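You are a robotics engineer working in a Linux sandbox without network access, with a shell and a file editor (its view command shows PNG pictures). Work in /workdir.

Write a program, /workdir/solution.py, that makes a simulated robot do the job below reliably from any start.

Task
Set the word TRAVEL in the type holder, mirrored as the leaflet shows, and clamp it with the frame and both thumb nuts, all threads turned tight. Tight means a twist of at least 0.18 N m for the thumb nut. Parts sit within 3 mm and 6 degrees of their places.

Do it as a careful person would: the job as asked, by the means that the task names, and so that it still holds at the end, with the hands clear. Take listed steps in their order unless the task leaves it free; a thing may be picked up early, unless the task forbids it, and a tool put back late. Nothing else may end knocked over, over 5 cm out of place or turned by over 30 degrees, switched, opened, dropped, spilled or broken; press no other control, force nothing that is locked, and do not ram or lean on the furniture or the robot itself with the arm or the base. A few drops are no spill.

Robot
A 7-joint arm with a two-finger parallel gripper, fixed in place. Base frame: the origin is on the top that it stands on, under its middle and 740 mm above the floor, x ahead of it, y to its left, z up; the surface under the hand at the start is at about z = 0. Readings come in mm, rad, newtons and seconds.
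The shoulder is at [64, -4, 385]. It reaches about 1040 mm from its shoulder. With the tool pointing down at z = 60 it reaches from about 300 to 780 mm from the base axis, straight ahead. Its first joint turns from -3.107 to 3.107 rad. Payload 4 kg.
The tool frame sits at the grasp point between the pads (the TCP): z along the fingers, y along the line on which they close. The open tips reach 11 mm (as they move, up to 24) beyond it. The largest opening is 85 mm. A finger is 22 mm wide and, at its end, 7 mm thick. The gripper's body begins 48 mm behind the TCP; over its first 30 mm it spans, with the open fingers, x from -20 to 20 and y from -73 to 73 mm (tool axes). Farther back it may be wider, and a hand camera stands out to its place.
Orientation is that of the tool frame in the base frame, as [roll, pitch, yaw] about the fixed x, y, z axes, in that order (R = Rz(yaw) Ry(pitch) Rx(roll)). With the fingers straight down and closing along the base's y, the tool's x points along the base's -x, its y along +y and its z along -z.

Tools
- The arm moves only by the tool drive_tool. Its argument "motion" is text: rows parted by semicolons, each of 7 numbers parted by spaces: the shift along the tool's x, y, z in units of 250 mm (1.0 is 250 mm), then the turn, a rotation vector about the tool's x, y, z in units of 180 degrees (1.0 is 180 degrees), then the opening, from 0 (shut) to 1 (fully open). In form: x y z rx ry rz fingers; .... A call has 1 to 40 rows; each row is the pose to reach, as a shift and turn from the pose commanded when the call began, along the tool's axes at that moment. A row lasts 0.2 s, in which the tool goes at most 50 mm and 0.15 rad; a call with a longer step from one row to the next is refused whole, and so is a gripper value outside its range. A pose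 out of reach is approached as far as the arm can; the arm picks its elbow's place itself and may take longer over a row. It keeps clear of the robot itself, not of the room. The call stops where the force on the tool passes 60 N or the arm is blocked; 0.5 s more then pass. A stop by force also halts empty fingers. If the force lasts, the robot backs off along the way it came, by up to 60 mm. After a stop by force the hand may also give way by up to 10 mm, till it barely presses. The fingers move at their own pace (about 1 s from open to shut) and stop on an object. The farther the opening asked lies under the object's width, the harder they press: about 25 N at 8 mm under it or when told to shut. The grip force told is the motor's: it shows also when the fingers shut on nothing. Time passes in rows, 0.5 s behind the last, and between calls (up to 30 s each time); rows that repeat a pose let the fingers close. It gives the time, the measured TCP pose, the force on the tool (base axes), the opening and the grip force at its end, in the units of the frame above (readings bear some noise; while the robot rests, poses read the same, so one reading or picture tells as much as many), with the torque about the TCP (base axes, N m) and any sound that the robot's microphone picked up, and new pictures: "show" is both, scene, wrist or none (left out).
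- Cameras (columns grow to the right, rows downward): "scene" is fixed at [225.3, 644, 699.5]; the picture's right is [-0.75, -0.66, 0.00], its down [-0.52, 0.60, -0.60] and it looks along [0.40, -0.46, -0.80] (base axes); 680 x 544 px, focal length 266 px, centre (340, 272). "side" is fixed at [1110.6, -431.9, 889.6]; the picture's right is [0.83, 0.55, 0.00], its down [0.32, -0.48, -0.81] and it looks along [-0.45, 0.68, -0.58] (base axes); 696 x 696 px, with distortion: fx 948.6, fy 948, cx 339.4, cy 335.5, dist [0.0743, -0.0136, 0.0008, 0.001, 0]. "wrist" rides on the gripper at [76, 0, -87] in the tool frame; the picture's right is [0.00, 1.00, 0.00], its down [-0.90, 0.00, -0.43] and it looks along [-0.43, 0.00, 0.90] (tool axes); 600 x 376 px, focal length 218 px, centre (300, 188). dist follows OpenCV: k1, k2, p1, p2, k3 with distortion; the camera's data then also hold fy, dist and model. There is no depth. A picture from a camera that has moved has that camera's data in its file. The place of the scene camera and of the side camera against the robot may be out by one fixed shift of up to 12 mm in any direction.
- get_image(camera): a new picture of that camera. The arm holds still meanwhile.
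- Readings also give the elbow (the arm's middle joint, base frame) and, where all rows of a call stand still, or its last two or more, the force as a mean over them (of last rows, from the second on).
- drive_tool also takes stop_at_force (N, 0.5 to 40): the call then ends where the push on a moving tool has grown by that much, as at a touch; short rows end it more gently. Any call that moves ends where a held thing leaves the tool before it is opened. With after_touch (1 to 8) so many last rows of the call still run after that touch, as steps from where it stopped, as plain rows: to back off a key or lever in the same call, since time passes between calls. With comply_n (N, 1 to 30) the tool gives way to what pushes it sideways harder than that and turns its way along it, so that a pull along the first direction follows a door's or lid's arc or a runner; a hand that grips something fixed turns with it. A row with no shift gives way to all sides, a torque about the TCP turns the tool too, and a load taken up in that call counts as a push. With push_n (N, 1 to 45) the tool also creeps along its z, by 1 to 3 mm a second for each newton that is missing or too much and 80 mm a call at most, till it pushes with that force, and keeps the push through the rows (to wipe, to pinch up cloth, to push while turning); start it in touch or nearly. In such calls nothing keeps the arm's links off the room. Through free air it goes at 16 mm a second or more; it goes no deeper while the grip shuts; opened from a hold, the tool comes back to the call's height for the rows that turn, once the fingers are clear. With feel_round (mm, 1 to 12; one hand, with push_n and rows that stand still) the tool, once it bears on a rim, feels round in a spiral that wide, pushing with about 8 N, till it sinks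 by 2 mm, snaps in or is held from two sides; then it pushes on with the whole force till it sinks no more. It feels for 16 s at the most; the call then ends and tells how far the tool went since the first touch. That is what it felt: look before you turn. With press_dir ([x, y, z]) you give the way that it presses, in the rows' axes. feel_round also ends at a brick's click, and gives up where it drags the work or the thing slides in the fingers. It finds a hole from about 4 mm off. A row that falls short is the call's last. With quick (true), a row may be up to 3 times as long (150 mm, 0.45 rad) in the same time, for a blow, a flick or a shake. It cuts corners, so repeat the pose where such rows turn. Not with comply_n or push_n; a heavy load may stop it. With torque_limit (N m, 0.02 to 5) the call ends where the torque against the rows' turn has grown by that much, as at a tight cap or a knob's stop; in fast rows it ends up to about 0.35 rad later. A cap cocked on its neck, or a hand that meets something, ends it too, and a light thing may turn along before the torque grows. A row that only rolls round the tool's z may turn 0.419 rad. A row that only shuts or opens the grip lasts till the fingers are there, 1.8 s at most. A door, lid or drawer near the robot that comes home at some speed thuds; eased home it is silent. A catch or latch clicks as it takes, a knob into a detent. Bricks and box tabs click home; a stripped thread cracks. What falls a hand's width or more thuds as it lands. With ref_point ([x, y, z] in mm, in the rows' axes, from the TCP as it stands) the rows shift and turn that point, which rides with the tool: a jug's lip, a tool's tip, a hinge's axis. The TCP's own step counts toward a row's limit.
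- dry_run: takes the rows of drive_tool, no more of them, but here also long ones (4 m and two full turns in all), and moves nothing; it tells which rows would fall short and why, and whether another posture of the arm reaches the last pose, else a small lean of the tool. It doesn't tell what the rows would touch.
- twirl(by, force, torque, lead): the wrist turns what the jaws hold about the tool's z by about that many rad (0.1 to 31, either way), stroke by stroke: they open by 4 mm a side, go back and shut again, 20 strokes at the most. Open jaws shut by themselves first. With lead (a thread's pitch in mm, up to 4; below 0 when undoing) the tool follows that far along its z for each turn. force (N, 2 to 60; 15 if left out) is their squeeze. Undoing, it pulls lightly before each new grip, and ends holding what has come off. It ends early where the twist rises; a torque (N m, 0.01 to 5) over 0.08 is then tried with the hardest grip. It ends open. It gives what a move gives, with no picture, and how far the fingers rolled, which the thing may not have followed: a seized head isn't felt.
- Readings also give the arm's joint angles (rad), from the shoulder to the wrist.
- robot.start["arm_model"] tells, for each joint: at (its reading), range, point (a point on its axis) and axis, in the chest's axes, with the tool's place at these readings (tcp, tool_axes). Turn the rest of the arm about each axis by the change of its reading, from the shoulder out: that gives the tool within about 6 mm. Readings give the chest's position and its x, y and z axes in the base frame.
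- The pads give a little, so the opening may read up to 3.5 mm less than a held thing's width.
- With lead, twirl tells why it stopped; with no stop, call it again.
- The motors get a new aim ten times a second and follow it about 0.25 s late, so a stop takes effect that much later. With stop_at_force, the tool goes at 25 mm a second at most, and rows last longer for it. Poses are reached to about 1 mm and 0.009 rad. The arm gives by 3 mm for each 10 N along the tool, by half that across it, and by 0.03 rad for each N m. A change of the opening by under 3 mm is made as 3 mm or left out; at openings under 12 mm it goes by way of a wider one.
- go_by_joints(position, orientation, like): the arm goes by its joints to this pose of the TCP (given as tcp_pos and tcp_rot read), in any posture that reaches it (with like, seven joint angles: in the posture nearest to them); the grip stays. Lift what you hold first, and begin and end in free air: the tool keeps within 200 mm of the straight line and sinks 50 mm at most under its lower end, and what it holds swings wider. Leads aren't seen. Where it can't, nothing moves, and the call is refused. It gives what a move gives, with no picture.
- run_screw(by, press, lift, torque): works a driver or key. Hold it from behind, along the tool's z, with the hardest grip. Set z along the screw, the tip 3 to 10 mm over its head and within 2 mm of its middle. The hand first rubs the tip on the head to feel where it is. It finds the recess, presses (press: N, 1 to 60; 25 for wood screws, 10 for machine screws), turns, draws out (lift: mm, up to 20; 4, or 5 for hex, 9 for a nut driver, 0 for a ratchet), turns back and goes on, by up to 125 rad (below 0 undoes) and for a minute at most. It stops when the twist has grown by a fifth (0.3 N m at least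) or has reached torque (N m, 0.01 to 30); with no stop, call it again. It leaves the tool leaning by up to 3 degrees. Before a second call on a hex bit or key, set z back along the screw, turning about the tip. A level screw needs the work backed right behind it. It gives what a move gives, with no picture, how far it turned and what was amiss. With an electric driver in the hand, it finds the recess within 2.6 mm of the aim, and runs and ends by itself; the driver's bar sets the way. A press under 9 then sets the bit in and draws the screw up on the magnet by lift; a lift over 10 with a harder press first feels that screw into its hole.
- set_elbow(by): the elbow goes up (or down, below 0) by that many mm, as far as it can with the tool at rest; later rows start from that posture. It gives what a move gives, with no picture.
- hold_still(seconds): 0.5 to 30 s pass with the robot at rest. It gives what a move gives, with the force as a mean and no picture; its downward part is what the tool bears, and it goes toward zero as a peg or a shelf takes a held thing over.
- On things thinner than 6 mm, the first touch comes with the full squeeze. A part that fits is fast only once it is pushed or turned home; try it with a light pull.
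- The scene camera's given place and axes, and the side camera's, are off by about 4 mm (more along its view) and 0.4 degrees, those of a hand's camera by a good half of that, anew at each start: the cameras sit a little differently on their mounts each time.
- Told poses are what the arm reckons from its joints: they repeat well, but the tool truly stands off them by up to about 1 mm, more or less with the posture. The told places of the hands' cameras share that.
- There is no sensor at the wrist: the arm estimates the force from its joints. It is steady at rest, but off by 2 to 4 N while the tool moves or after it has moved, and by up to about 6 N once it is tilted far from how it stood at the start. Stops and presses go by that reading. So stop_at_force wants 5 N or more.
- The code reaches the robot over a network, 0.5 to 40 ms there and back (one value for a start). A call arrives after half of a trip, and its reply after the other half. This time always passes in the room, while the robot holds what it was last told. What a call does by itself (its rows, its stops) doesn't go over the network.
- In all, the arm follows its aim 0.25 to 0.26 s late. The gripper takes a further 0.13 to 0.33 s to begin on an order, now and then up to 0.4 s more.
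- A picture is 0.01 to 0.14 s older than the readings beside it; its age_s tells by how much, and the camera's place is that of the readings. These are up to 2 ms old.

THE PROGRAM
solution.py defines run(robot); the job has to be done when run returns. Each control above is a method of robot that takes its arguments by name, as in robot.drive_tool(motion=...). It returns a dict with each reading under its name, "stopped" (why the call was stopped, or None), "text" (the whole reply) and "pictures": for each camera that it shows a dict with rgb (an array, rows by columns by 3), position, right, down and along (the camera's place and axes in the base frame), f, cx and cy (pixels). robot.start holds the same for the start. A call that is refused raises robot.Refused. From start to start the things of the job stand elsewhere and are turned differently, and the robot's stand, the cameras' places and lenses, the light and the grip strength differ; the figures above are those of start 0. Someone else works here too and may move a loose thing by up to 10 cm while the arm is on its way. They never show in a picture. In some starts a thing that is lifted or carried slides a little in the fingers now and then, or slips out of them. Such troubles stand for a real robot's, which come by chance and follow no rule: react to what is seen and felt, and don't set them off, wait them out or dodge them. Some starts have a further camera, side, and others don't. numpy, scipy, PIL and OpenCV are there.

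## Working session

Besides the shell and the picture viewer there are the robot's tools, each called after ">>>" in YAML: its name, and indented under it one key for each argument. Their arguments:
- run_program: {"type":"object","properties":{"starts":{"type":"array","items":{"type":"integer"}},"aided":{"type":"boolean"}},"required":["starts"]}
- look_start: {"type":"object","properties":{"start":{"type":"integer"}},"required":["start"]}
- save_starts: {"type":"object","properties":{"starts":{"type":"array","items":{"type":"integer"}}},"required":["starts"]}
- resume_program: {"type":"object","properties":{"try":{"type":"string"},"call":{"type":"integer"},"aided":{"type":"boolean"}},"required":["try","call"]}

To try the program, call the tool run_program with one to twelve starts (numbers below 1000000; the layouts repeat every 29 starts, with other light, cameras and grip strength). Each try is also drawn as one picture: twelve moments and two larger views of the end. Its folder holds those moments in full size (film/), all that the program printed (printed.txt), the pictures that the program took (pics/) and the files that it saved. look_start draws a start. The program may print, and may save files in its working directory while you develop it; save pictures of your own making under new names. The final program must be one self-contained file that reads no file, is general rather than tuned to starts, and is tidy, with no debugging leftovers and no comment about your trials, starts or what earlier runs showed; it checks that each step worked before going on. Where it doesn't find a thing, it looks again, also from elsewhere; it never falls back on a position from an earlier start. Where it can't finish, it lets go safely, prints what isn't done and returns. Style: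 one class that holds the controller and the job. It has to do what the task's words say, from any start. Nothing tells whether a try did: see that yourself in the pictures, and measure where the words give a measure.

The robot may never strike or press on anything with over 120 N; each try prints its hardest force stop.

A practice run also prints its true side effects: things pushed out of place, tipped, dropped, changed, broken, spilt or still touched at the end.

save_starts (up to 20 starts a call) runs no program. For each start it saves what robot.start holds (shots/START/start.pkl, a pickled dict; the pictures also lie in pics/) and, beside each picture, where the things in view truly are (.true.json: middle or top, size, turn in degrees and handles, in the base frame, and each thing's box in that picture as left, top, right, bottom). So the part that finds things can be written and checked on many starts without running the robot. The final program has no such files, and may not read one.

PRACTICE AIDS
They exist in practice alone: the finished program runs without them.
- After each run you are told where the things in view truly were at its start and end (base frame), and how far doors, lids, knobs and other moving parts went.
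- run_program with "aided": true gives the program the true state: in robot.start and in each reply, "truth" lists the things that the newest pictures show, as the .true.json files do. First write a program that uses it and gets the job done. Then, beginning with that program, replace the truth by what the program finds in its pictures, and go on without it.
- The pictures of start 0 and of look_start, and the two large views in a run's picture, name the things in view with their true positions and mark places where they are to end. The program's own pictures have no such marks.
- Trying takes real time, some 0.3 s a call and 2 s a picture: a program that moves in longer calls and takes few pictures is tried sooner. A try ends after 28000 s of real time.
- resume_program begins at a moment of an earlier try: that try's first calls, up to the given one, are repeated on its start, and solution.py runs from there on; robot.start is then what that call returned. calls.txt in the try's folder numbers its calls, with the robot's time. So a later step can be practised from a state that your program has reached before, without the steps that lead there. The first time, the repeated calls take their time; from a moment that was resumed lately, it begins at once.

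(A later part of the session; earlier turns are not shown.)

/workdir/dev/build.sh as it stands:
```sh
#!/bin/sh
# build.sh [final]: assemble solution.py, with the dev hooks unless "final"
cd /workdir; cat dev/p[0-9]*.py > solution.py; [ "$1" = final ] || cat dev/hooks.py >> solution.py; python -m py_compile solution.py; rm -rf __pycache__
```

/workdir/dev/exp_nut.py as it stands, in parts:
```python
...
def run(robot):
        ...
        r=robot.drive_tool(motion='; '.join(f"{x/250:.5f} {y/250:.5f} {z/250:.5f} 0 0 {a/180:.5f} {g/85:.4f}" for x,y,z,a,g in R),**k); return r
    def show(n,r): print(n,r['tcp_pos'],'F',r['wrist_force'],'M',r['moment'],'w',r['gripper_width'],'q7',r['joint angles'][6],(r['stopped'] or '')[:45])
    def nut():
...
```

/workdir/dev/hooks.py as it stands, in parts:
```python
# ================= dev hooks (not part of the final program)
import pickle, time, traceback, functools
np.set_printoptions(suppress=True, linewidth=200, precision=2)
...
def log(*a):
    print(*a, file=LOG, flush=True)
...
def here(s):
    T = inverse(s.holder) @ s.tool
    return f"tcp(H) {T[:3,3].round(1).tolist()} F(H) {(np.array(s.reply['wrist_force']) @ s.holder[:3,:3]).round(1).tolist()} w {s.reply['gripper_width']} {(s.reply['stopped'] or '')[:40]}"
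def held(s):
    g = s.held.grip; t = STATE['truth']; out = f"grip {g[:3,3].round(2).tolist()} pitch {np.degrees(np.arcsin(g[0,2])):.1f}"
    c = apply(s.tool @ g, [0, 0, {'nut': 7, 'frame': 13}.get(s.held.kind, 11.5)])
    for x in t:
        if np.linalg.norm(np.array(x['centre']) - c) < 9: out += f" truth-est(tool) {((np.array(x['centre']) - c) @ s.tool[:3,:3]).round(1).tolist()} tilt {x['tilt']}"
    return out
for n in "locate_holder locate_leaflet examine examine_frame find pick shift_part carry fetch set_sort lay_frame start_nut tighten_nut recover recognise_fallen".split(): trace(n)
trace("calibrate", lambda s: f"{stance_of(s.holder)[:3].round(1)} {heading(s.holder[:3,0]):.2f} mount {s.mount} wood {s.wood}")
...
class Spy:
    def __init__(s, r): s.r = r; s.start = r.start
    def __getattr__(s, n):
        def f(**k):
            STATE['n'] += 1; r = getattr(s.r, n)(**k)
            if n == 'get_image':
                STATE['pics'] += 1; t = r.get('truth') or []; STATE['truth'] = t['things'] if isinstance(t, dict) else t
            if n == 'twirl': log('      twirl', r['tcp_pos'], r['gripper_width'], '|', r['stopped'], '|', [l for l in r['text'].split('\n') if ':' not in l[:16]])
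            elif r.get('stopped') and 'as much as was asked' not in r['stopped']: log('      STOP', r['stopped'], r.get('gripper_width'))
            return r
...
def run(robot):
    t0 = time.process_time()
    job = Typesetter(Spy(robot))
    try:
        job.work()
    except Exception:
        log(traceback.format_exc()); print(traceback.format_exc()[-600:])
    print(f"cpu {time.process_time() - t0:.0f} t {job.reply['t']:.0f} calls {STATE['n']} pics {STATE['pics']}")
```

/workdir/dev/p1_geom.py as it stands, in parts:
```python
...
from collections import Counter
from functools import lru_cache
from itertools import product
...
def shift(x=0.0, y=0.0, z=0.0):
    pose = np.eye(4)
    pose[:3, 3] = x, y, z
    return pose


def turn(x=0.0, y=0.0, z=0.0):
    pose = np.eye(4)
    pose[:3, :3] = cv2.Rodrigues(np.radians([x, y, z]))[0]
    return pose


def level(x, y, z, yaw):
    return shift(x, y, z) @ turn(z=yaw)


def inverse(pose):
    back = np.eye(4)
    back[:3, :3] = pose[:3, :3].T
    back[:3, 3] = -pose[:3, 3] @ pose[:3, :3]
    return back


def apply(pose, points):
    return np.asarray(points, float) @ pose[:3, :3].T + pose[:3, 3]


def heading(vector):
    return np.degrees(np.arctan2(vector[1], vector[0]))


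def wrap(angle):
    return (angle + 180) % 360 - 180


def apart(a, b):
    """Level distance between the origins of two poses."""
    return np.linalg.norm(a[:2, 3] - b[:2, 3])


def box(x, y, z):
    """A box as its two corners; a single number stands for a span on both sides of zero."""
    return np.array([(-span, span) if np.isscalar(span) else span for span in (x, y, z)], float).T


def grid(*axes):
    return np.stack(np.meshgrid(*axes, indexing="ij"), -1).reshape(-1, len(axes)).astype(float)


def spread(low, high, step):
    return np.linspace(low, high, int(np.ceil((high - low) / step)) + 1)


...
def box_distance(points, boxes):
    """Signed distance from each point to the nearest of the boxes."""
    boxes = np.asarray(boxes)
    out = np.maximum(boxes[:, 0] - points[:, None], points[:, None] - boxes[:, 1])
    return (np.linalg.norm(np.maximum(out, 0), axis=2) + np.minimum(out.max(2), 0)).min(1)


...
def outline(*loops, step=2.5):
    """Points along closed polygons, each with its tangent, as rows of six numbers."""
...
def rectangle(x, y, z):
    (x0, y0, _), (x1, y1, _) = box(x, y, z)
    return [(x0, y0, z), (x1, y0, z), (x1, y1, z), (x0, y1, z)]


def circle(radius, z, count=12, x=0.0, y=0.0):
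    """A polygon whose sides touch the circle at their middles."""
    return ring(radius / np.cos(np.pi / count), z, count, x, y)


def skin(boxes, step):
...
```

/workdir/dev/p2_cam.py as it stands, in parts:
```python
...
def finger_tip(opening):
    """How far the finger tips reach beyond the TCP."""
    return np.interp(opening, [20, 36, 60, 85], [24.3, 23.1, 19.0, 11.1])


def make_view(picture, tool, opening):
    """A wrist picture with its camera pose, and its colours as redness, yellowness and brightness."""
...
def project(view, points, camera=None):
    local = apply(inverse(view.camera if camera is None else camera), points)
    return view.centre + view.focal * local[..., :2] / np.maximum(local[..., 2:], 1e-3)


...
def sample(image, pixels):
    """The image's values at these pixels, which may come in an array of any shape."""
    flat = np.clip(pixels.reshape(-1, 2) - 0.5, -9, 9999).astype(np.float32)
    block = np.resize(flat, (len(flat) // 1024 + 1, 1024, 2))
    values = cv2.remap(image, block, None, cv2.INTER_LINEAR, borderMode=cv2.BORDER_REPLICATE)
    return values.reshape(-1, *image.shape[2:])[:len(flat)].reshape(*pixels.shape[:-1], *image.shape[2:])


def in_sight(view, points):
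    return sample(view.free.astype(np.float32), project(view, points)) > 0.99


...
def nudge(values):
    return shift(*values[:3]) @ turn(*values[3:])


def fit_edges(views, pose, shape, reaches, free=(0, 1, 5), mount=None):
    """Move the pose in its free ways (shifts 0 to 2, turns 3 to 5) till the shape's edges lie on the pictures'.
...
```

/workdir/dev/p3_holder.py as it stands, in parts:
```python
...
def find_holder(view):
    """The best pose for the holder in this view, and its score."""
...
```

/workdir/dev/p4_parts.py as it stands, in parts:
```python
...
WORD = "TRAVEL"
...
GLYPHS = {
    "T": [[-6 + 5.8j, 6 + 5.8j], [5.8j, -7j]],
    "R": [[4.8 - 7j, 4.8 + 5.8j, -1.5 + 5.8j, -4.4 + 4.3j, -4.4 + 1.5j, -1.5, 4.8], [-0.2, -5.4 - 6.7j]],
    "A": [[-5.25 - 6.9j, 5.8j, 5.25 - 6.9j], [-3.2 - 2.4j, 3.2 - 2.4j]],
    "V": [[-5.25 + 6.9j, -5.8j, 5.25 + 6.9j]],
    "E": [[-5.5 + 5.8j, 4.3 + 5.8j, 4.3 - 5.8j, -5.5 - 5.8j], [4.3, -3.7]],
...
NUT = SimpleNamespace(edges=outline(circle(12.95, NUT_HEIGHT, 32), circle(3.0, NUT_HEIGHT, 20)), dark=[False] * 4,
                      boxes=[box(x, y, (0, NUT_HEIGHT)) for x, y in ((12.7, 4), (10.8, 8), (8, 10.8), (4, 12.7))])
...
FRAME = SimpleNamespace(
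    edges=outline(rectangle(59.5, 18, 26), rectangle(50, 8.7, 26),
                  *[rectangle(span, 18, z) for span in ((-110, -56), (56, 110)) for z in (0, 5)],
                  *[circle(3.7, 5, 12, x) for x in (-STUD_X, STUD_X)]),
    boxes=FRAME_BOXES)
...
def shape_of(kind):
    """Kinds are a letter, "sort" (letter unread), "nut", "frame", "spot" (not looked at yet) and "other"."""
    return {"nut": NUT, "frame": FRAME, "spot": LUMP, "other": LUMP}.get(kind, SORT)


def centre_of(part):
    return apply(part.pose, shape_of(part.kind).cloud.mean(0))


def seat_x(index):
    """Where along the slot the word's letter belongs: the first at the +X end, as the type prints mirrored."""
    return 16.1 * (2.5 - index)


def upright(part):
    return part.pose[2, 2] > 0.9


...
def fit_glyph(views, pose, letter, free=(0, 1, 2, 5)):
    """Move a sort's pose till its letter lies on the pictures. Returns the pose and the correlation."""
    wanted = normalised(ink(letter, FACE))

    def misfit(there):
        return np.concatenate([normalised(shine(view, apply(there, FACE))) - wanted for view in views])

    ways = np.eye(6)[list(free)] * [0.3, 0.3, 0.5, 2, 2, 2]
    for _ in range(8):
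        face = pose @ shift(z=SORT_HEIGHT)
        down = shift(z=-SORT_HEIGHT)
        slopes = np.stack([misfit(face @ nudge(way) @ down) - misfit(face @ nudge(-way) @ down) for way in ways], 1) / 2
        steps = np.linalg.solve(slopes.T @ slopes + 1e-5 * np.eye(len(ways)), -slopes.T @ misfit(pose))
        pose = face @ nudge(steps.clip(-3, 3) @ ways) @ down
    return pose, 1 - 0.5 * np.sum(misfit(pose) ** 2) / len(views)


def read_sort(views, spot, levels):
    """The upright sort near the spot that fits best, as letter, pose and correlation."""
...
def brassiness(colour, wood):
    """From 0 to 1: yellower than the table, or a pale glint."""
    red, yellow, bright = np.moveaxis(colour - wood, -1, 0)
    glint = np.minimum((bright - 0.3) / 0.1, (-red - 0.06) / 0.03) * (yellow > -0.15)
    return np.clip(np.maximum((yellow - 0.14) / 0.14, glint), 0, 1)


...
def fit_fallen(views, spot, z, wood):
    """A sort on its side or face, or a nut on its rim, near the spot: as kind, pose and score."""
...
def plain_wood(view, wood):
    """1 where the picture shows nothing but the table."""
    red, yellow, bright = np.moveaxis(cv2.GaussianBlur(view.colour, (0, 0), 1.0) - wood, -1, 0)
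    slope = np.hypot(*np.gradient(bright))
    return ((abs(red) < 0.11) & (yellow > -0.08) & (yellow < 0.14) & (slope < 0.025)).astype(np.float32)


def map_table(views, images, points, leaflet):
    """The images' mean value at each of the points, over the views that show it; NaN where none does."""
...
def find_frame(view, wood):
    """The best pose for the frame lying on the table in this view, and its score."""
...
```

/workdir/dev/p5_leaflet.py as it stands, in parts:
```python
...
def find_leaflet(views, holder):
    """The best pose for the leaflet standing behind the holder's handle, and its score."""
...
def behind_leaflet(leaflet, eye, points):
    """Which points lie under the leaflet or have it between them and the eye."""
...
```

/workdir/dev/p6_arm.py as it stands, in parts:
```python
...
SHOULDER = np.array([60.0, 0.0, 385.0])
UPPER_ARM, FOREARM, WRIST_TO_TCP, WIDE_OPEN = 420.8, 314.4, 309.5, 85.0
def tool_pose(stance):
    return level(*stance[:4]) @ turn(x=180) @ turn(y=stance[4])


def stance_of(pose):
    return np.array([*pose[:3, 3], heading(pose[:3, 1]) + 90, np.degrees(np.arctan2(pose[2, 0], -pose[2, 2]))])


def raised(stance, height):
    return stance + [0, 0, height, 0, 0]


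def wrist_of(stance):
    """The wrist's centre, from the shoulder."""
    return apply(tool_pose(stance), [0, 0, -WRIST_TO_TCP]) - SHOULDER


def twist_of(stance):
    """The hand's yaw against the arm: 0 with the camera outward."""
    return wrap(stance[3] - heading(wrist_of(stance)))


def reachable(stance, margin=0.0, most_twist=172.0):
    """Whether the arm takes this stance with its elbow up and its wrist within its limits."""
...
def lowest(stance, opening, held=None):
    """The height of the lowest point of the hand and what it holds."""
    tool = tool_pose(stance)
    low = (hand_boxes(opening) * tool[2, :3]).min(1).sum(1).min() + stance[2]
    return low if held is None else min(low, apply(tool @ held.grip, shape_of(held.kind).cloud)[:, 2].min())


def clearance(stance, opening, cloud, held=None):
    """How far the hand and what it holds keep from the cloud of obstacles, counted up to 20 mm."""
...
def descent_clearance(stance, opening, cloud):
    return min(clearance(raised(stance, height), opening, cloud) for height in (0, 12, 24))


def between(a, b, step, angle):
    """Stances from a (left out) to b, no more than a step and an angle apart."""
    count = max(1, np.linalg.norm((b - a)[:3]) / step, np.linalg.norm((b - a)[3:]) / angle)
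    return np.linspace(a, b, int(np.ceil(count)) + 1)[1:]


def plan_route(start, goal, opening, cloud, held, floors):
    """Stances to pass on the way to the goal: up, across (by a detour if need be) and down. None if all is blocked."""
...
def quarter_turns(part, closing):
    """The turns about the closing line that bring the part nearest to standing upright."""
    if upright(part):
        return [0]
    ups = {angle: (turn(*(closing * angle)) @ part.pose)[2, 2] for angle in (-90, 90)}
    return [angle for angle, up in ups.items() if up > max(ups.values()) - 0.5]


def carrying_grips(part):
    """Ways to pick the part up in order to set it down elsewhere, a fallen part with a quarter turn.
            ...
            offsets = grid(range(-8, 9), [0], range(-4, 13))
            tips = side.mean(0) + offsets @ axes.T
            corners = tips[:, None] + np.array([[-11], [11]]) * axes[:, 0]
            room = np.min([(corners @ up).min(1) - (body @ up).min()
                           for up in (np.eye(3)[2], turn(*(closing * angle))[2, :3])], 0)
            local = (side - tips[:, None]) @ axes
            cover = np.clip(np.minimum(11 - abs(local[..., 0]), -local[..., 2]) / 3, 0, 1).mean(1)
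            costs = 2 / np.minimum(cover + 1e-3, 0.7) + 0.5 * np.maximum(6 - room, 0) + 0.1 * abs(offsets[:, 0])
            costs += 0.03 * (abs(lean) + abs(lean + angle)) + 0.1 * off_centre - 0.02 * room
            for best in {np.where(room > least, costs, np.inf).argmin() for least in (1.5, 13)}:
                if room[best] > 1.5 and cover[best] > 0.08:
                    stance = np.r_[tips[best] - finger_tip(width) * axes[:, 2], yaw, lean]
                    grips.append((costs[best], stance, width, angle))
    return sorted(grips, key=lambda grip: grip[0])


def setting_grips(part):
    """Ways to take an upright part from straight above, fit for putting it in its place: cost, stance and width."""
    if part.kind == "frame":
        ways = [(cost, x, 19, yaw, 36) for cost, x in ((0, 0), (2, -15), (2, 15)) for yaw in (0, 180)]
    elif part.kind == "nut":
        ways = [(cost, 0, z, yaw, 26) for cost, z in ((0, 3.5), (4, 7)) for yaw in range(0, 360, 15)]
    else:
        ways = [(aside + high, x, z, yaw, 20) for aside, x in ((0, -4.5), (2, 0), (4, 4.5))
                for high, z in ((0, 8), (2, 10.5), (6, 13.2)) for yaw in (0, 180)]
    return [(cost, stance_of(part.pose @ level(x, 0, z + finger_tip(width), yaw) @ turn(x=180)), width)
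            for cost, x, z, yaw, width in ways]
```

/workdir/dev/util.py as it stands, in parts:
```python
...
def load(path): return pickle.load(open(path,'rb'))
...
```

```bash
cd /workdir && cp dev/p7_job.py dev/old_p7.txt && cat > dev/p7_job.py <<'E'


# ---------------------------------------------------------------- the job

NUT_TORQUE, NUT_PITCH = 0.35, 1.0
MOST_TRIES = 8

# In the holder's axes. What stands beyond the work area isn't looked at, so a fence keeps the hand off it.
WORK_AREA = box((-540, 440), (-260, 340), 99)
FENCE = outline(*[rectangle((-600, 560), (-420, 480), z) for z in spread(10, 110, 25)], step=25)[:, :3]
STRETCHES = ([(x, (-190, 20), 290, 150) for x in (200, 20, -170, -360)]
             + [(-350, (0, 220), 330, 60), (-60, (-20, 140), 330, 150), (200, (-20, 140), 330, 100)])


class Typesetter:
    """The controller and the job. A step that goes wrong raises RuntimeError and is tried afresh."""

    def __init__(self, robot):
        self.robot = robot
        self.reply = robot.start
        self.aim = self.tool
        self.opening = min(self.reply["gripper_width"], WIDE_OPEN)
        self.open_view = make_view(robot.start["pictures"]["wrist"], self.tool, WIDE_OPEN)
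        self.mount = np.zeros(6)
        self.holder = self.leaflet = self.wood = None
        self.loose, self.held = [], None
        self.row, self.frame, self.nuts, self.tight = [], None, {}, set()
        self.missed = []
        self.surveys = 0

    # ------------------------------------------------------------ moving

    @property
    def tool(self):
        pose = shift(*self.reply["tcp_pos"])
        pose[:3, :3] = Rotation.from_euler("xyz", self.reply["tcp_rot"]).as_matrix()
        return pose

    @property
    def stance(self):
        return stance_of(self.aim)

    @property
    def twist(self):
        """The hand's yaw against the arm, counted on past half a turn as the wrist's joints tell."""
        joints = np.degrees(self.reply["joint angles"])
        wound = joints[6] + joints[4] * np.cos(np.radians(joints[5]))
        return wound + wrap(twist_of(self.stance) - wound)

    def lost_hold(self):
        return self.held is not None and self.reply["gripper_width"] < self.held.width - 5

    def drive(self, poses, **options):
        """One row for each of the tool's poses. Returns whether a touch ended the call."""
        rows = [[*step[:3, 3] / 250, *rotation_of(step) / 180, self.opening / WIDE_OPEN]
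                for step in inverse(self.aim) @ poses]
        motion = "; ".join(" ".join(f"{value:.5f}" for value in row) for row in rows)
        self.reply = self.robot.drive_tool(motion=motion, **options)
        stopped = self.reply["stopped"]
        short = np.linalg.norm((self.tool - poses[-1])[:3, 3]) > 10
        self.aim = self.tool if stopped or short else poses[-1]
        if self.lost_hold():
            raise RuntimeError(f"the {self.held.kind} has left the fingers")
        if stopped and not options:
            raise RuntimeError(f"the arm was {stopped}")
        return bool(stopped)

    def follow(self, stances, **options):
        """Pass through the stances, a few at a call. Returns whether a touch ended the way."""
        poses = [tool_pose(stance) for stance in stances]
        calls = [poses[first:first + 24] for first in range(0, len(poses), 24)]
        return any(self.drive(rows + rows[-1:], **options) for rows in calls)

    def unwound(self, goal):
        """The stance with its yaw counted from the present one, the way round that doesn't wind the wrist up."""
        goal, here = np.array(goal, float), self.stance
        change = wrap(twist_of(goal) - self.twist)
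        if abs(self.twist + change) > max(182, abs(self.twist) + 2):
            change -= 360 * np.sign(change)
        goal[3] = here[3] + change + wrap(heading(wrist_of(goal)) - heading(wrist_of(here)))
        return goal

    def move(self, goal):
        """Go straight to the stance through free air."""
        for limit in (1.2, 1.2, 4.0):
            self.follow(between(self.stance, self.unwound(goal), *((15, 5) if self.held else (35, 7))))
            error = inverse(self.aim) @ self.tool
            error = np.r_[error[:3, 3], rotation_of(error)]
            off = stance_of(self.tool) - goal
            if max(np.linalg.norm(off[:3]), *abs(wrap(off[3:]))) < limit:
                self.aim = self.aim @ nudge(0.3 * error)
                return
            self.aim = self.tool
        raise RuntimeError("the arm fell short of its aim")

    def rise(self, height):
        if height > 0:
            self.move(raised(self.stance, height))

    def feel(self, way, force=6.0, step=1.5):
        """Creep along the way (x, y, z) till something is touched. Returns how much of the way is left."""
        goal = self.stance + [*way, 0, 0]
        self.follow(between(self.stance, goal, step, 5), stop_at_force=force)
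        return (goal[:3] - self.tool[:3, 3]) @ way / np.linalg.norm(way)

    def lower_to(self, z, **options):
        return self.feel([0, 0, min(z - self.stance[2], -0.1)], **options)

    def fingers(self, opening):
        if abs(opening - self.opening) > 0.5:
            self.opening = opening
            self.drive([self.aim] * 3)
        return self.reply["gripper_width"]

    def obstacles(self, without=None):
        """Points all over the known things."""
        parts = [*self.loose, *self.row, *self.nuts.values(), self.frame]
        things = [(self.holder, HOLDER.cloud), (self.holder, FENCE), (self.leaflet, LEAFLET.cloud)]
        things += [(part.pose, shape_of(part.kind).cloud) for part in parts if part and part is not without]
        return np.vstack([np.zeros((0, 3))] + [apply(pose, cloud) for pose, cloud in things if pose is not None])

    def route(self, goal):
        floors = (330,) if self.leaflet is None else (38, 62, 130, 300)
        opening = self.held.width if self.held else self.opening
        return plan_route(self.stance, self.unwound(goal), opening, self.obstacles(), self.held, floors)

    def travel(self, goal, route=None):
        """Go to the stance, over and around the things on the table."""
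        route = route or self.route(goal)
        if route is None:
            raise RuntimeError("there is no free way for the hand")
        for stance in route:
            if np.linalg.norm((stance - self.stance)[:3]) + np.linalg.norm(wrap(stance - self.stance)[3:]) > 0.8:
                self.move(stance)

    # ------------------------------------------------------------ taking pictures

    def picture(self):
        picture = self.robot.get_image(camera="wrist")["pictures"]["wrist"]
        view = make_view(picture, self.tool, self.reply["gripper_width"])
        view.camera = view.told @ nudge(self.mount)
        return view

    def view_from(self, eyes, points):
        """A picture that shows the points, from the cheapest of the eyes (cost, place) that can be reached."""
        seat = inverse(self.open_view.tool) @ self.open_view.told
        free = self.open_view.free.astype(np.float32)
        cloud, here = self.obstacles(), self.stance
        if self.leaflet is not None:
            eyes = [eye for eye in eyes if not behind_leaflet(self.leaflet, eye[1], [points.mean(0)])[0]]
        turns = grid(here[3] + np.arange(-180, 180, 15), [here[4], 0, -10, 10, -20, 20, 30, 40])
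        turn_costs = abs(turns - here[3:]) @ [0.02, 0.05] + 0.15 * abs(turns[:, 1])
        blocked = 0
        for index in np.argsort(np.add.outer([cost for cost, _ in eyes], turn_costs), axis=None):
            eye, (yaw, lean) = eyes[index // len(turns)][1], turns[index % len(turns)]
            stance = np.r_[eye - apply(tool_pose([0, 0, 0, yaw, lean]), seat[:3, 3]), yaw, lean]
            if (sample(free, project(self.open_view, points, tool_pose(stance) @ seat)).min() < 0.99
                    or not reachable(stance, 6, 162) or lowest(stance, WIDE_OPEN) < 50
                    or clearance(stance, WIDE_OPEN, cloud) < 15):
                continue
            route = self.route(stance)
            if route:
                self.travel(stance, route)
                self.fingers(WIDE_OPEN)
                return self.picture()
            blocked += 1
            if blocked > 3:
                break
        return None

    def view_near(self, eye, points, leeway=(0, 45, 90, 150)):
        """A picture of the points from the eye, or from as near to it as can be."""
        eyes = [(0.08 * size + 0.12 * rise, eye + offset + [0, 0, rise])
                for size in leeway for offset in ring(size, 0, 8 if size else 1) for rise in (0, 40, 100)]
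        return self.view_from(eyes, points)

    def stereo(self, points, height):
        """Two pictures of the points: from that high above them, and from a little aside."""
        middle = points.mean(0)
        first = self.view_near(middle + [0, 0, height], points)
        if first:
            places = first.camera[:3, 3] + ring(0.4 * height, 0, 12)
            eyes = [(0.03 * np.linalg.norm((place - middle)[:2]) + 0.1 * rise, place + [0, 0, rise])
                    for place in places for rise in (0, 40)]
            second = self.view_from(eyes, points)
            if second:
                return [first, second]
        raise RuntimeError("the camera can't get a look at a part")

    def overlook(self, stretches, aside=0.0):
        """Pictures from above of stretches of the table, each as x, two ys, height and half width."""
        views = [self.view_near(apply(self.holder, [x + aside, np.mean(ys), height]),
                                apply(self.holder, grid([x - width, x + width], ys, [0])))
                 for x, ys, height, width in stretches]
        return [view for view in views if view]

    # ------------------------------------------------------------ finding the holder

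    def locate_holder(self):
        """Sweep the table from above till the holder shows."""
        self.rise(360 - self.stance[2])
        self.fingers(WIDE_OPEN)
        here = heading(wrist_of(self.stance))
        for out, bearing in product((500, 380), sorted(range(-80, 81, 40), key=lambda bearing: abs(bearing - here))):
            self.travel([*(SHOULDER + apply(turn(z=bearing), [out, 0, 0]))[:2], 360, bearing, 12])
            pose, score = find_holder(self.picture())
            if score > 0.65:
                self.holder = pose
                return
        raise RuntimeError("the type holder is nowhere to be seen")

    def locate_leaflet(self):
        """The leaflet is the one tall thing near the holder: the hand stays high till it is found."""
        views = []
        for x in (0, -220, 120, -100):
            views += self.overlook([(x, (-20, 190), 450, 45)])
            pose, score = find_leaflet(views, self.holder) if len(views) > 1 else (None, 0.0)
            if score > 0.2:
                self.leaflet = fit_edges(views, pose, LEAFLET, (4, 3, 2))[0]
                return views
        raise RuntimeError("the leaflet is nowhere to be seen")

    def calibrate(self, high_views):
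        """Measure the holder and the camera's seat on the hand together, from all sides."""
        self.holder = max((find_holder(view) for view in high_views), key=lambda found: found[1])[0]
        views = []
        for x, twist, z in ((-90, -120, 115), (90, -45, 115), (-40, 0, 200), (-90, 45, 115), (60, 120, 115)):
            middle = apply(self.holder, [x, 0, z])
            yaw = heading(middle - SHOULDER) + twist
            stance = np.r_[middle - apply(turn(z=yaw), [20, 0, 0]), yaw, 0]
            if reachable(stance, 4) and clearance(stance, WIDE_OPEN, self.obstacles()) > 15:
                self.travel(stance)
                views.append(self.picture())
        for start in [self.holder] + [find_holder(view)[0] for view in views[2:3]]:
            for view in views:
                view.camera = view.told
            holder, mount, share = fit_edges(views, start, HOLDER, (12, 8, 4, 2, 2, 2), mount=np.zeros(6))
            if len(views) >= 3 and share > 0.45:
                break
        else:
            raise RuntimeError("the holder's edges don't fit")
        self.holder, self.mount = holder, mount
        for view in high_views:
            view.camera = view.told @ nudge(mount)
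        self.leaflet = fit_edges(high_views, self.leaflet, LEAFLET, (4, 3, 2))[0]
        table = apply(holder, grid(spread(-350, 200, 10), spread(-150, 100, 10), [0]))
        colours = [sample(view.colour, project(view, table[in_sight(view, table)])) for view in views + high_views]
        self.wood = np.median(np.vstack(colours), 0)

    def prepare(self):
        self.locate_holder()
        self.calibrate(self.locate_leaflet())

    # ------------------------------------------------------------ finding the parts

    def surface(self, points):
        """The height of the table, or of the holder and the frame on it, at these points."""
        local = apply(inverse(self.holder), points)[:, :2]
        boxes = HOLDER.boxes + ([corners + [0, 0, BAR_TOP] for corners in FRAME.boxes] if self.frame else [])
        return np.max([high[2] * ((local >= low[:2]) & (local <= high[:2])).all(1) for low, high in boxes], 0)

    def levels_at(self, place):
        """The heights on which a thing near this place may rest."""
        levels = set(self.surface(place + ring(10, 0, 8)))
        levels |= {floor for top, floor in ((0, BOARD_TOP), (SLOT_TOP, SLOT_FLOOR)) if top in levels}
        return sorted(levels)

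    def lump_at(self, place, kind="spot", sure=1.0):
        return SimpleNamespace(kind=kind, pose=shift(*place[:2], self.surface([place])[0]), sure=sure)

    def spots_in(self, views, middle, size):
        """Small brass things in a square of the table, each with how sure it is."""
        side = spread(-size, size, 3.0)
        points = grid(side, side, [0]) + [middle[0], middle[1], 0]
        brass = map_table(views, [brassiness(view.colour, self.wood) for view in views],
                          points + np.outer(self.surface(points) + 12, [0, 0, 1]), self.leaflet)
        plain = map_table(views, [plain_wood(view, self.wood) for view in views], points, self.leaflet)
        brass, plain = (np.nan_to_num(values).reshape(len(side), -1) for values in (brass, plain))
        blob = cv2.GaussianBlur(brass, (0, 0), 2) - cv2.GaussianBlur(brass, (0, 0), 7)
        sure = blob * (0.1 + cv2.GaussianBlur(plain, (0, 0), 9))
        peaks = np.flatnonzero((blob == cv2.dilate(blob, np.ones((11, 11)))) & (blob > 0.2))
        peaks = peaks[box_distance(apply(inverse(self.holder), points[peaks]), [WORK_AREA]) < 0]
        spots = [self.lump_at(points[index], sure=sure.flat[index]) for index in peaks]
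        fixed = [*self.row, *self.nuts.values()]
        return [spot for spot in spots if all(gap_to(part, centre_of(spot)) > 14 for part in fixed)]

    def survey(self):
        """Look over the whole work area, each time from other places, and note the brass things and the frame."""
        views = self.overlook(STRETCHES, (0, 45, -45)[self.surveys % 3])
        self.surveys += 1
        known = [part for part in self.loose if part.kind not in ("spot", "frame", "other")]
        self.loose = [next((part for part in known if gap_to(part, centre_of(spot)) < 10), spot)
                      for spot in self.spots_in(views, apply(self.holder, WORK_AREA.mean(0)), 560)]
        if not self.frame:
            frame, score = max((find_frame(view, self.wood) for view in views), key=lambda found: found[1])
            if score > 0.5:
                self.loose.append(SimpleNamespace(kind="frame", pose=frame))

    def recognise(self, views, place):
        """The kind and pose of the upright sort or flat nut at this place, or None."""
        levels = self.levels_at(place)
        kind, pose, score = read_sort(views, place, levels)
        if score < 0.8:
            fits = [fit_edges(views, shift(*place[:2], z), NUT, (10, 6, 3, 2, 2), (0, 1, 2)) for z in levels]
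            kind, (pose, _, share) = "nut", max(fits, key=lambda fit: fit[2])
            if share < 0.7:
                return None
        rest = min(levels, key=lambda z: abs(z - pose[2, 3]))
        if abs(rest - pose[2, 3]) > 2.8:
            return kind, pose
        pose[2, 3] = rest
        fit = fit_edges(views, pose, NUT, (2,), (0, 1)) if kind == "nut" else fit_glyph(views, pose, kind, (0, 1, 5))
        return kind, fit[0]

    def recognise_fallen(self, views, place):
        """Look at a thing from all sides: the kind and pose if it is a fallen sort or nut, or None."""
        rest = self.levels_at(place)[-1] - 4
        if fit_fallen(views, place[:2], rest, self.wood)[2] < 0.5:
            return None
        middle = np.r_[place[:2], rest + 10]
        more = [self.view_near(middle + offset, middle + ring(25, 0, 6), (0, 30)) for offset in ring(70, 145, 4)]
        kind, pose, score = fit_fallen(views + [view for view in more if view], place[:2], rest, self.wood)
        return (kind, pose) if score > 0.65 else None

    def examine(self, place):
        """Look closely at a place and renew what is known of the brass things there. Returns them, nearest first."""
        top = self.surface(place + ring(25, 0, 8)).max()
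        views = self.stereo(np.r_[place[:2], 0] + ring(35, top + 13, 8), 145)
        spots = [spot for spot in self.spots_in(views, place, 90) if gap_to(spot, place) < 48]
        spots.sort(key=lambda spot: gap_to(spot, place))
        self.loose = [part for part in self.loose if part.kind == "frame" or gap_to(part, place) > 36
                      and all(gap_to(part, centre_of(spot)) > 16 for spot in spots)] + spots
        for spot in spots:
            seen = self.recognise(views, centre_of(spot))
            if seen is None and gap_to(spot, place) < 20:
                seen = self.recognise_fallen(views, centre_of(spot)) or ("other", spot.pose)
            if seen:
                self.loose = [part for part in self.loose if part.kind != seen[0] or part.kind not in GLYPHS]
                spot.kind, spot.pose = seen
        return spots

    def examine_frame(self, frame):
        """Measure the frame afresh near where it was seen last. Returns whether it is still there."""
        views = self.stereo(apply(frame.pose, grid([-118, 118], [-22, 22], [13])), 220)
        starts = [frame.pose] + [pose for pose, score in (find_frame(view, self.wood) for view in views) if score > 0.5]
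        pose, _, share = max((fit_edges(views, start, FRAME, (10, 6, 4, 3, 2, 2), range(6)) for start in starts),
                             key=lambda fit: fit[2])
        if abs(pose[2, 3]) < 3.5 and pose[2, 2] > 0.999:
            pose = fit_edges(views, level(*pose[:2, 3], 0, heading(pose[:3, 0])), FRAME, (2, 2))[0]
        frame.pose = pose
        if share < 0.55:
            self.forget(frame)
        return share >= 0.55

    def forget(self, part):
        self.loose = [other for other in self.loose if other is not part]

    def candidates(self, kind, doubtful):
        """The things that may be a part of this kind, the likeliest group of them."""
        spots = [part for part in self.loose if part.kind == "spot" and kind != "frame"]
        return ([part for part in self.loose if part.kind == kind]
                or [spot for spot in spots if spot.sure > 0.15]
                or [part for part in self.loose if part.kind == "sort" and kind in GLYPHS]
                or sorted(spots, key=lambda spot: -spot.sure)[:doubtful])

    def find(self, kind):
        """A loose part of this kind, freshly measured; for a letter it may be a fallen sort, yet to be read."""
        surveys = 0
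        for _ in range(60):
            parts = self.candidates(kind, doubtful=min(surveys, 1))
            if not parts:
                if surveys == 3:
                    break
                self.survey()
                surveys += 1
                continue
            part = min(parts, key=lambda part: gap_to(part, self.stance))
            if kind == "frame":
                if self.examine_frame(part):
                    return part
                continue
            try:
                there = self.examine(centre_of(part))
            except RuntimeError as trouble:
                print(f"Passing a thing over: {trouble}.")
                self.forget(part)
                self.loose.append(self.lump_at(centre_of(part), "other"))
                continue
            for seen in there:
                if seen.kind == kind or seen.kind == part.kind == "sort":
                    return seen
        raise RuntimeError(f"no {kind} is to be found")

    # ------------------------------------------------------------ checking the work

    def read_row(self, views):
        """The sorts that stand rightly in the slot, from the word's first letter on."""
        row = []
        for index, letter in enumerate(WORD):
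            seat = self.holder @ shift(seat_x(index), 0, SLOT_FLOOR)
            pose, score = max((fit_glyph(views, seat @ shift(x), letter) for x in (0, -2.5, -5)), key=lambda fit: fit[1])
            off = inverse(seat) @ pose
            x, y, z = off[:3, 3]
            if score < 0.8 or not -7 < x < 2.5 or abs(y) > 2.5 or abs(z) > 2.5 or abs(heading(off[:3, 0])) > 5:
                break
            pose[2, 3] = SLOT_FLOOR
            row.append(SimpleNamespace(kind=letter, pose=fit_glyph(views, pose, letter, (0, 1, 5))[0]))
        return row

    def frame_sits(self, views):
        seat, holes = self.holder @ shift(z=BAR_TOP), grid([-STUD_X, STUD_X], [0], [0])
        self.frame.pose, _, share = fit_edges(views, seat, FRAME, (6, 4, 3, 2, 2), range(6))
        return share > 0.4 and abs(apply(inverse(seat) @ self.frame.pose, holes) - holes).max() < 2.5

    def nut_stands_high(self, views, side):
        starts = [self.holder @ shift(side * STUD_X, 0, z) for z in (NUT_SEAT, STUD_TOP)]
        pose, _, share = max((fit_edges(views, start, NUT, (6, 4, 3, 2, 2), (0, 1, 2)) for start in starts),
                             key=lambda fit: fit[2])
        if share > 0.5:
            self.nuts[side].pose = pose
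        return share > 0.5 and pose[2, 3] > NUT_SEAT + 2.8

    def check_holder(self):
        """Look at the holder, twice if something seems amiss, and note what is rightly set in it."""
        reach, height = (115, 150) if self.frame else (60, 130)
        for rise in (0, 35):
            views = self.stereo(apply(self.holder, grid([-reach, reach], [-20, 20], [45])), height + rise)
            row = self.row if self.frame else self.read_row(views)
            unseated = self.frame and not self.nuts and not self.frame_sits(views)
            high = {side for side in self.nuts if self.nut_stands_high(views, side)} & self.tight
            if len(row) >= len(self.row) and not unseated and not high:
                break
        self.loose += self.row[len(row):]
        self.row, self.tight = row, self.tight - high
        if unseated:
            self.loose.append(self.frame)
            self.frame = None
        self.loose = [part for part in self.loose if all(gap_to(part, centre_of(sort)) > 12 for sort in row)
                      or part.kind == "frame"]

    # ------------------------------------------------------------ picking up and setting down

    def access(self, stance, width, cloud):
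        """The opening with which the hand gets down to this stance best, and a cost; None if it can't."""
        if not (reachable(stance, 2) and reachable(raised(stance, 35), 2) and lowest(stance, width + 10) > 0.5):
            return None
        gaps = {extra: min(descent_clearance(stance, width + extra, cloud), 4) for extra in (6, 12)}
        extra = max(gaps, key=lambda extra: gaps[extra] + extra / 8)
        if gaps[extra] < 1 or clearance(stance, width, cloud) < 1:
            return None
        again = sum(np.linalg.norm((stance - other)[:3]) < 8 and abs(wrap(2 * (stance - other)[3])) < 50
                    for other in self.missed)
        return width + extra, (4 - gaps[extra]) + (12 - extra) / 4 + 3 * again + abs(twist_of(stance)) / 100

    def pick(self, part, stance, width, opening):
        """Take the part with the hand at this stance."""
        self.fingers(opening)
        self.travel(raised(stance, 32))
        if self.lower_to(stance[2], force=8, step=3) > 1.8 or abs(self.fingers(0) - width) > 3:
            self.missed.append(stance)
            self.fingers(opening)
            raise RuntimeError(f"the fingers didn't get hold of the {part.kind}")
        self.forget(part)
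        self.held = part
        part.width, part.taken = width, stance
        part.grip = inverse(tool_pose(stance)) @ part.pose
        part.grip[::2, 3] = (inverse(self.tool) @ part.pose)[::2, 3]

    def release(self):
        part, self.held = self.held, None
        part.pose = self.tool @ part.grip
        self.fingers(part.width + 8)
        self.rise(30)
        return part

    def set_down(self, stance):
        """Put the held part on the table, with the hand near this stance."""
        self.travel(raised(stance, 34))
        if self.lower_to(stance[2] - 4) > 17:
            raise RuntimeError(f"something is in the way of the {self.held.kind}")
        part = self.release()
        self.loose.append(self.lump_at(centre_of(part)) if part.kind == "sort" else part)

    def bare_places(self, part):
        """Stretch by stretch: points of the table, and how much bare table lies around each."""
        xs, ys = spread(-450, 330, 3), spread(-230, 130, 3)
        points = apply(self.holder, grid(xs, ys, [0]))
        nearest = np.clip(apply(inverse(self.holder), centre_of(part))[0] - 80, -350, 0)
        for x in (nearest, -350, -120, 60):
            views = [view for aside in (-50, 50) for view in self.overlook([(x, (-190, 20), 300, 150)], aside)]
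            plain = map_table(views, [plain_wood(view, self.wood) for view in views], points, self.leaflet)
            bare = np.pad((np.nan_to_num(plain) > 0.6).reshape(len(xs), -1), 1).astype(np.uint8)
            yield points, 3 * cv2.distanceTransform(bare, cv2.DIST_L2, 5)[1:-1, 1:-1].ravel()

    def shift_part(self, part, seat):
        """Set the part down, upright if it can be, where the hand can take it from straight above."""
        cloud, grips = self.obstacles(part), []
        for cost, stance, width, angle in carrying_grips(part):
            access = self.access(stance, width, cloud) if len(grips) < 40 else None
            if access:
                grips.append((cost + access[1], stance, width, access[0], angle))
        if not grips:
            raise RuntimeError(f"the hand can't get at the {part.kind}")
        grips.sort(key=lambda grip: grip[0])
        for points, room in self.bare_places(part):
            tree = cKDTree(points[:, :2])
            out = np.linalg.norm(points[:, :2] - SHOULDER[:2], axis=1)
            places = points[(room > 32) & (out > 380) & (out < 660)][::23]
            places = places[np.argsort(np.linalg.norm(places - centre_of(part), axis=1))][:120]
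            for (_, stance, width, opening, angle), place in product(grips[:12], places):
                moved = SimpleNamespace(kind=part.kind, grip=inverse(tool_pose(stance)) @ part.pose)
                for yaw in stance[3] + np.array(sorted(range(-180, 180, 15), key=abs)):
                    goal = np.array([0, 0, 0, yaw, stance[4] + angle], float)
                    body = apply(tool_pose(goal) @ moved.grip, shape_of(part.kind).cloud)
                    goal[:3] = place - [*body.mean(0)[:2], body[:, 2].min()]
                    moved.pose = tool_pose(goal) @ moved.grip
                    if (reachable(goal, 10) and reachable(raised(goal, 40), 10)
                            and room[tree.query((body[::7] + goal[:3])[:, :2])[1]].min() > 14
                            and clearance(goal, opening, cloud, moved) > 15
                            and (part.kind == "sort" or not upright(moved) or self.setting_plan(moved, seat, cloud))):
                        self.pick(part, stance, width, opening)
                        return self.set_down(goal)
        raise RuntimeError(f"there is no bare place for the {part.kind}")

    def setting_plan(self, part, seat, cloud):
        """The best stance, width and opening for taking the part so that it can be put on the seat, or None."""
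        plans = []
        for cost, stance, width in setting_grips(part):
            there = stance_of(seat @ inverse(part.pose) @ tool_pose(stance))
            access = self.access(stance, width, cloud) if part.kind == "nut" or reachable(there, 4) else None
            if access:
                strain = 0 if part.kind == "nut" else abs(twist_of(there)) / 80
                plans.append((cost + access[1] + strain, stance, width, access[0]))
        return min(plans, key=lambda plan: plan[0])[1:] if plans else None

    def fetch(self, kind, seat):
        """Take a part of this kind so that the hand can put it on the seat."""
        for _ in range(MOST_TRIES):
            part = self.find(kind)
            plan = part.kind == kind and upright(part) and self.setting_plan(part, seat, self.obstacles(part))
            if plan:
                return self.pick(part, *plan)
            self.shift_part(part, seat)
        raise RuntimeError(f"the {kind} can't be taken from above")

    def measure_held(self, resting_at=None):
        """See where the part sits between the fingers.

        A small part's slide along the line of sight doesn't show, unless the part rests at a known height.
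        """
        part, view = self.held, self.picture()
        view.free[3:-60, 3:-3] = True
        pose = view.tool @ part.grip
        if resting_at is not None:
            pose[2, 3] = resting_at
        if part.kind in GLYPHS:
            pose, score = max((fit_glyph([view], pose @ shift(x), part.kind, (0, 1)) for x in (0, -3, 3, -6, 6)),
                              key=lambda fit: fit[1])
        else:
            free = (0, 1, 2, 4) if part.kind == "frame" else (0, 1)
            pose, _, score = fit_edges([view], pose, shape_of(part.kind), (10, 6, 4, 3, 2, 2), free)
        if score < 0.5:
            raise RuntimeError(f"the {part.kind} sits badly in the fingers")
        grip = inverse(view.tool) @ pose
        slide = (grip - part.grip)[:3, 3] * [1, 0, 1]
        if part.kind != "frame" and resting_at is None:
            sight = (inverse(view.tool) @ view.camera - grip)[:3, 3] * [1, 0, 1]
            slide -= sight * (slide @ sight) / (sight @ sight)
        grip[:3, 3] = part.grip[:3, 3] + slide
        part.grip = grip

    def stance_for(self, pose):
        """The stance that brings the held part to this pose."""
        return stance_of(pose @ inverse(self.held.grip))

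    def held_in_holder(self):
        return apply(inverse(self.holder), (self.tool @ self.held.grip)[:3, 3])

    # ------------------------------------------------------------ the steps

    def close_up(self):
        """Slide the held sort along the slot till it bears on the row."""
        for _ in range(2):
            way = seat_x(len(self.row)) + 6 - self.held_in_holder()[0]
            if self.feel(self.holder[:3, 0] * max(way, 1), force=5, step=0.6) < 8.5:
                break

    def set_sort(self):
        letter = WORD[len(self.row)]
        x = apply(inverse(self.holder), self.row[-1].pose[:3, 3])[0] - 16 if self.row else seat_x(0)
        entry = self.holder @ shift(x - 5.5, 0, SLOT_TOP)
        self.fetch(letter, entry)
        self.travel(self.stance_for(entry @ shift(z=18)))
        for aside in (0, 1.2, -1.2, 2.2, -2.2):
            self.measure_held()
            above = self.stance_for(entry @ shift(0, aside, 18))
            self.move(above)
            if letter == WORD[-1]:
                # The last gap is barely wider than the sort: find it from the top of the slot's end wall.
                self.lower_to(above[2] - 23)
                self.rise(2)
                self.close_up()
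            self.lower_to(SLOT_TOP + 1.5 + finger_tip(20), force=7)
            if self.held_in_holder()[2] < SLOT_TOP - 3.5:
                if letter != WORD[-1]:
                    self.close_up()
                self.row.append(self.release())
                return
            self.rise(above[2] - self.stance[2])
        raise RuntimeError(f"the {letter} doesn't go into the slot")

    def lay_frame(self):
        seat = self.holder @ shift(z=BAR_TOP)
        self.fetch("frame", seat)
        seat = min((seat, seat @ turn(z=180)), key=lambda pose: abs(twist_of(self.stance_for(pose))))
        self.travel(self.stance_for(seat @ shift(z=36)))
        for offset in [(0, 0, 0), *ring(1.2, 0, 4), *ring(2.4, 0, 6)]:
            self.measure_held()
            home = self.stance_for(seat @ shift(*offset))
            self.move(raised(home, 18))
            if self.lower_to(home[2] - 3, force=8) < 5.5:
                self.frame = self.release()
                return
            self.rise(home[2] + 18 - self.stance[2])
        raise RuntimeError("the frame doesn't go down over the studs")

    def start_nut(self, side):
        """Set a nut on the stud and turn it on till it holds against a light pull."""
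        stud = self.holder @ shift(side * STUD_X, 0, STUD_TOP)
        outward = heading(stud[:3, 3] - SHOULDER)

        def over_stud(twist, height):
            stance = np.array([0, 0, 0, outward + twist, 0.0])
            stance[:3] = stud[:3, 3] + [0, 0, height] - apply(tool_pose(stance), self.held.grip[:3, 3])
            return stance

        self.fetch("nut", stud)
        self.travel(over_stud(140, 20))
        self.measure_held()
        for tries in range(6):
            self.move(over_stud(140, 7))
            self.feel([0, 0, -15], force=5, step=1)
            self.measure_held(resting_at=STUD_TOP - 0.3)
            if apart(self.tool @ self.held.grip, stud) < 1.6 + 0.3 * tries:
                self.follow([over_stud(140 - angle, -1.5 - NUT_PITCH * angle / 360) for angle in range(7, 281, 7)])
                if self.feel([0, 0, 9], force=9, step=0.7) > 4:
                    self.nuts[side] = self.release()
                    return
            self.rise(4)
        raise RuntimeError("the nut's thread doesn't catch")

    def tighten_nut(self, side):
        """Run the nut down and twist it tight, twice over."""
        place = apply(self.holder, [side * STUD_X, 0, self.nuts[side].pose[2, 3] + 5.5 + finger_tip(26)])
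        stance = np.r_[place, heading(place - SHOULDER), 0]
        self.fingers(38)
        self.travel(raised(stance, 25))
        if self.lower_to(stance[2], force=8, step=3) > 2.5:
            raise RuntimeError("the fingers can't get down around the nut")
        stops = 0
        for _ in range(8):
            self.reply = self.robot.twirl(by=25, force=15, torque=NUT_TORQUE, lead=NUT_PITCH)
            self.aim, self.opening = self.tool, self.reply["gripper_width"]
            told = self.reply["text"]
            if "hold nothing" in told:
                del self.nuts[side]
                raise RuntimeError("the nut isn't on its stud")
            stops = stops + 1 if "rose to the torque" in told or "turns too hard" in told else 0
            if stops == 2:
                self.tight.add(side)
                return self.rise(30)
        raise RuntimeError("the nut doesn't come tight")

    def recover(self):
        """After a mishap: note where a lost part may lie, put a held one back, and lift the hand."""
        if self.lost_hold():
            part, self.held = self.held, None
            part.pose = self.tool @ part.grip
            place = centre_of(part)
            part.pose = level(*place[:2], 0, heading(part.pose[:3, 0]))
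            self.loose.append(part if part.kind == "frame" else self.lump_at(place))
        if self.held:
            self.rise(20)
            self.set_down(self.held.taken)
        self.rise(80 - lowest(self.stance, self.opening))

    def withdraw(self):
        """Let go of what may still be held, on whatever is below, and take the hand clear."""
        if self.held and not self.lost_hold():
            self.feel([0, 0, -lowest(self.stance, self.held.width, self.held) - 5])
            self.release()
        self.held = None
        self.rise(150 - lowest(self.stance, self.opening))

    def undone(self):
        """What is still to do, in order: each as its name and its step."""
        steps = [("find the holder", self.prepare)] if self.wood is None else []
        steps += [(f"set the {letter}", self.set_sort) for letter in WORD[len(self.row):]]
        if not self.frame:
            steps.append(("lay the frame on", self.lay_frame))
        for side, name in ((1, "first"), (-1, "second")):
            if side not in self.nuts:
                steps.append((f"start the {name} nut", partial(self.start_nut, side)))
            if side not in self.tight:
                steps.append((f"tighten the {name} nut", partial(self.tighten_nut, side)))
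        return steps

    def attempt(self, name, step):
        try:
            step()
        except (RuntimeError, self.robot.Refused) as trouble:
            print(f"Trouble with the step '{name}': {trouble}.")
            return False
        return True

    def work(self):
        tries = Counter()
        while self.undone():
            name, step = self.undone()[0]
            tries[name] += 1
            if tries[name] > MOST_TRIES:
                break
            if not self.attempt(name, step) and not any(self.attempt("recover", self.recover) for _ in range(3)):
                break
            if step != self.prepare:
                self.attempt("check the holder", self.check_holder)
        self.attempt("withdraw", self.withdraw)
        left = [name for name, _ in self.undone()]
        print(f"Not done: {', '.join(left)}." if left else "The word is set and clamped.")


def run(robot):
    Typesetter(robot).work()
E
python - <<'E'
p='/workdir/dev/p1_geom.py'; s=open(p).read()
s=s.replace("from functools import lru_cache","from functools import lru_cache, partial")
s=s.replace('''def heading(vector):''','''def rotation_of(pose):
    return Rotation.from_matrix(pose[:3, :3]).as_rotvec(degrees=True)


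def heading(vector):''')
open(p,'w').write(s)
p='/workdir/dev/p4_parts.py'; s=open(p).read()
s=s.replace('''def seat_x(index):''','''def gap_to(part, place):
    """Level distance from the part's middle to the place."""
    return np.linalg.norm(centre_of(part)[:2] - place[:2])


def seat_x(index):''')
open(p,'w').write(s)
p='/workdir/dev/p6_arm.py'; s=open(p).read()
s=s.replace('''        ways = [(aside + high, x, z, yaw, 20) for aside, x in ((0, -4.5), (2, 0), (4, 4.5))
                for high, z in ((0, 8), (2, 10.5), (6, 13.2)) for yaw in (0, 180)]''','''        ways = [(cost, -5.5, z, yaw, 20) for cost, z in ((0, 9.5), (2, 11.3), (6, 13.2)) for yaw in (0, 180)]''')
s=s.replace('''    """The turns about the closing line that bring the part nearest to standing upright."""
    if upright(part):
        return [0]
    ups = {angle: (turn(*(closing * angle)) @ part.pose)[2, 2] for angle in (-90, 90)}
    return [angle for angle, up in ups.items() if up > max(ups.values()) - 0.5]''','''    """No turn, and the quarter turns about the closing line that bring a fallen part nearest to standing upright."""
    ups = {angle: (turn(*(closing * angle)) @ part.pose)[2, 2] for angle in (-90, 90)}
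    return [0] + [angle for angle, up in ups.items() if up > max(ups.values()) - 0.5 and not upright(part)]''')
s=s.replace('''            costs += 0.03 * (abs(lean) + abs(lean + angle)) + 0.1 * off_centre - 0.02 * room
''','''            costs += 0.03 * (abs(lean) + abs(lean + angle)) + 0.1 * off_centre - 0.02 * room
            costs += 0 if angle or upright(part) else 30
''')
open(p,'w').write(s)

p='/workdir/dev/hooks.py'; s=open(p).read()
s=s.replace('find pick shift_part carry fetch set_sort','find pick shift_part set_down fetch set_sort')
s=s.replace('''    def __init__(s, r): s.r = r; s.start = r.start''','''    def __init__(s, r): s.r = r; s.start = r.start; s.Refused = r.Refused''')
s=s.replace('''[l for l in r['text'].split('\\n') if ':' not in l[:16]])''','''[l for l in r['text'].split('\\n') if not l.startswith(('t:', 'tcp', 'wrist_f', 'moment', 'gripper', 'joint', 'elbow', 'chest', 'truth'))])''')
s=s.replace('''            return r
        return f
''','''            if 'elbow' in r and JOB and JOB[0].leaflet is not None:
                T = shift(*r['tcp_pos']); T[:3, :3] = Rotation.from_euler('xyz', r['tcp_rot']).as_matrix()
                w = apply(T, [0, 0, -WRIST_TO_TCP]); e = np.array(r['elbow'])
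                pts = np.vstack([np.linspace(SHOULDER, e, 12), np.linspace(e, w, 12)])
                d = cKDTree(apply(JOB[0].leaflet, LEAFLET.cloud)).query(pts)[0].min()
                STATE['arm'] = min(STATE.get('arm', 999), d)
                if d < 80: log(f'      ARM-LEAFLET {d:.0f}')
            return r
        return f
JOB = []
_attempt = Typesetter.attempt
def attempt(self, name, step):
    if name not in ("check the holder", "recover", "withdraw"):
        pickle.dump({k: v for k, v in self.__dict__.items() if k not in ("robot", "reply", "open_view")}, open(f"state_{STATE['n']}.pkl", "wb"))
    return _attempt(self, name, step)
Typesetter.attempt = attempt
''')
s=s.replace('''    job = Typesetter(Spy(robot))
''','''    if robot.start['t'] > 0:
        robot.start.setdefault("pictures", {}); 
        if "wrist" not in robot.start["pictures"]: robot.start["pictures"]["wrist"] = robot.get_image(camera="wrist")["pictures"]["wrist"]
    job = Typesetter(Spy(robot)); JOB.append(job)
    if robot.start['t'] > 0:
        path = open('/workdir/dev/resume.txt').read().strip(); job.__dict__.update(pickle.load(open(path, 'rb'))); STATE['n'] = int(path.split('_')[-1][:-4])
    if os.path.exists('/workdir/dev/inject.py'): exec(open('/workdir/dev/inject.py').read(), globals())
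''')
s=s.replace("import pickle, time,","import os, pickle, time,")
s=s.replace('''pics {STATE['pics']}")''','''pics {STATE['pics']} arm {STATE.get('arm', 0):.0f}")''')
open(p,'w').write(s)
E
cd /workdir; sh dev/build.sh
```

```text
(no output)
```

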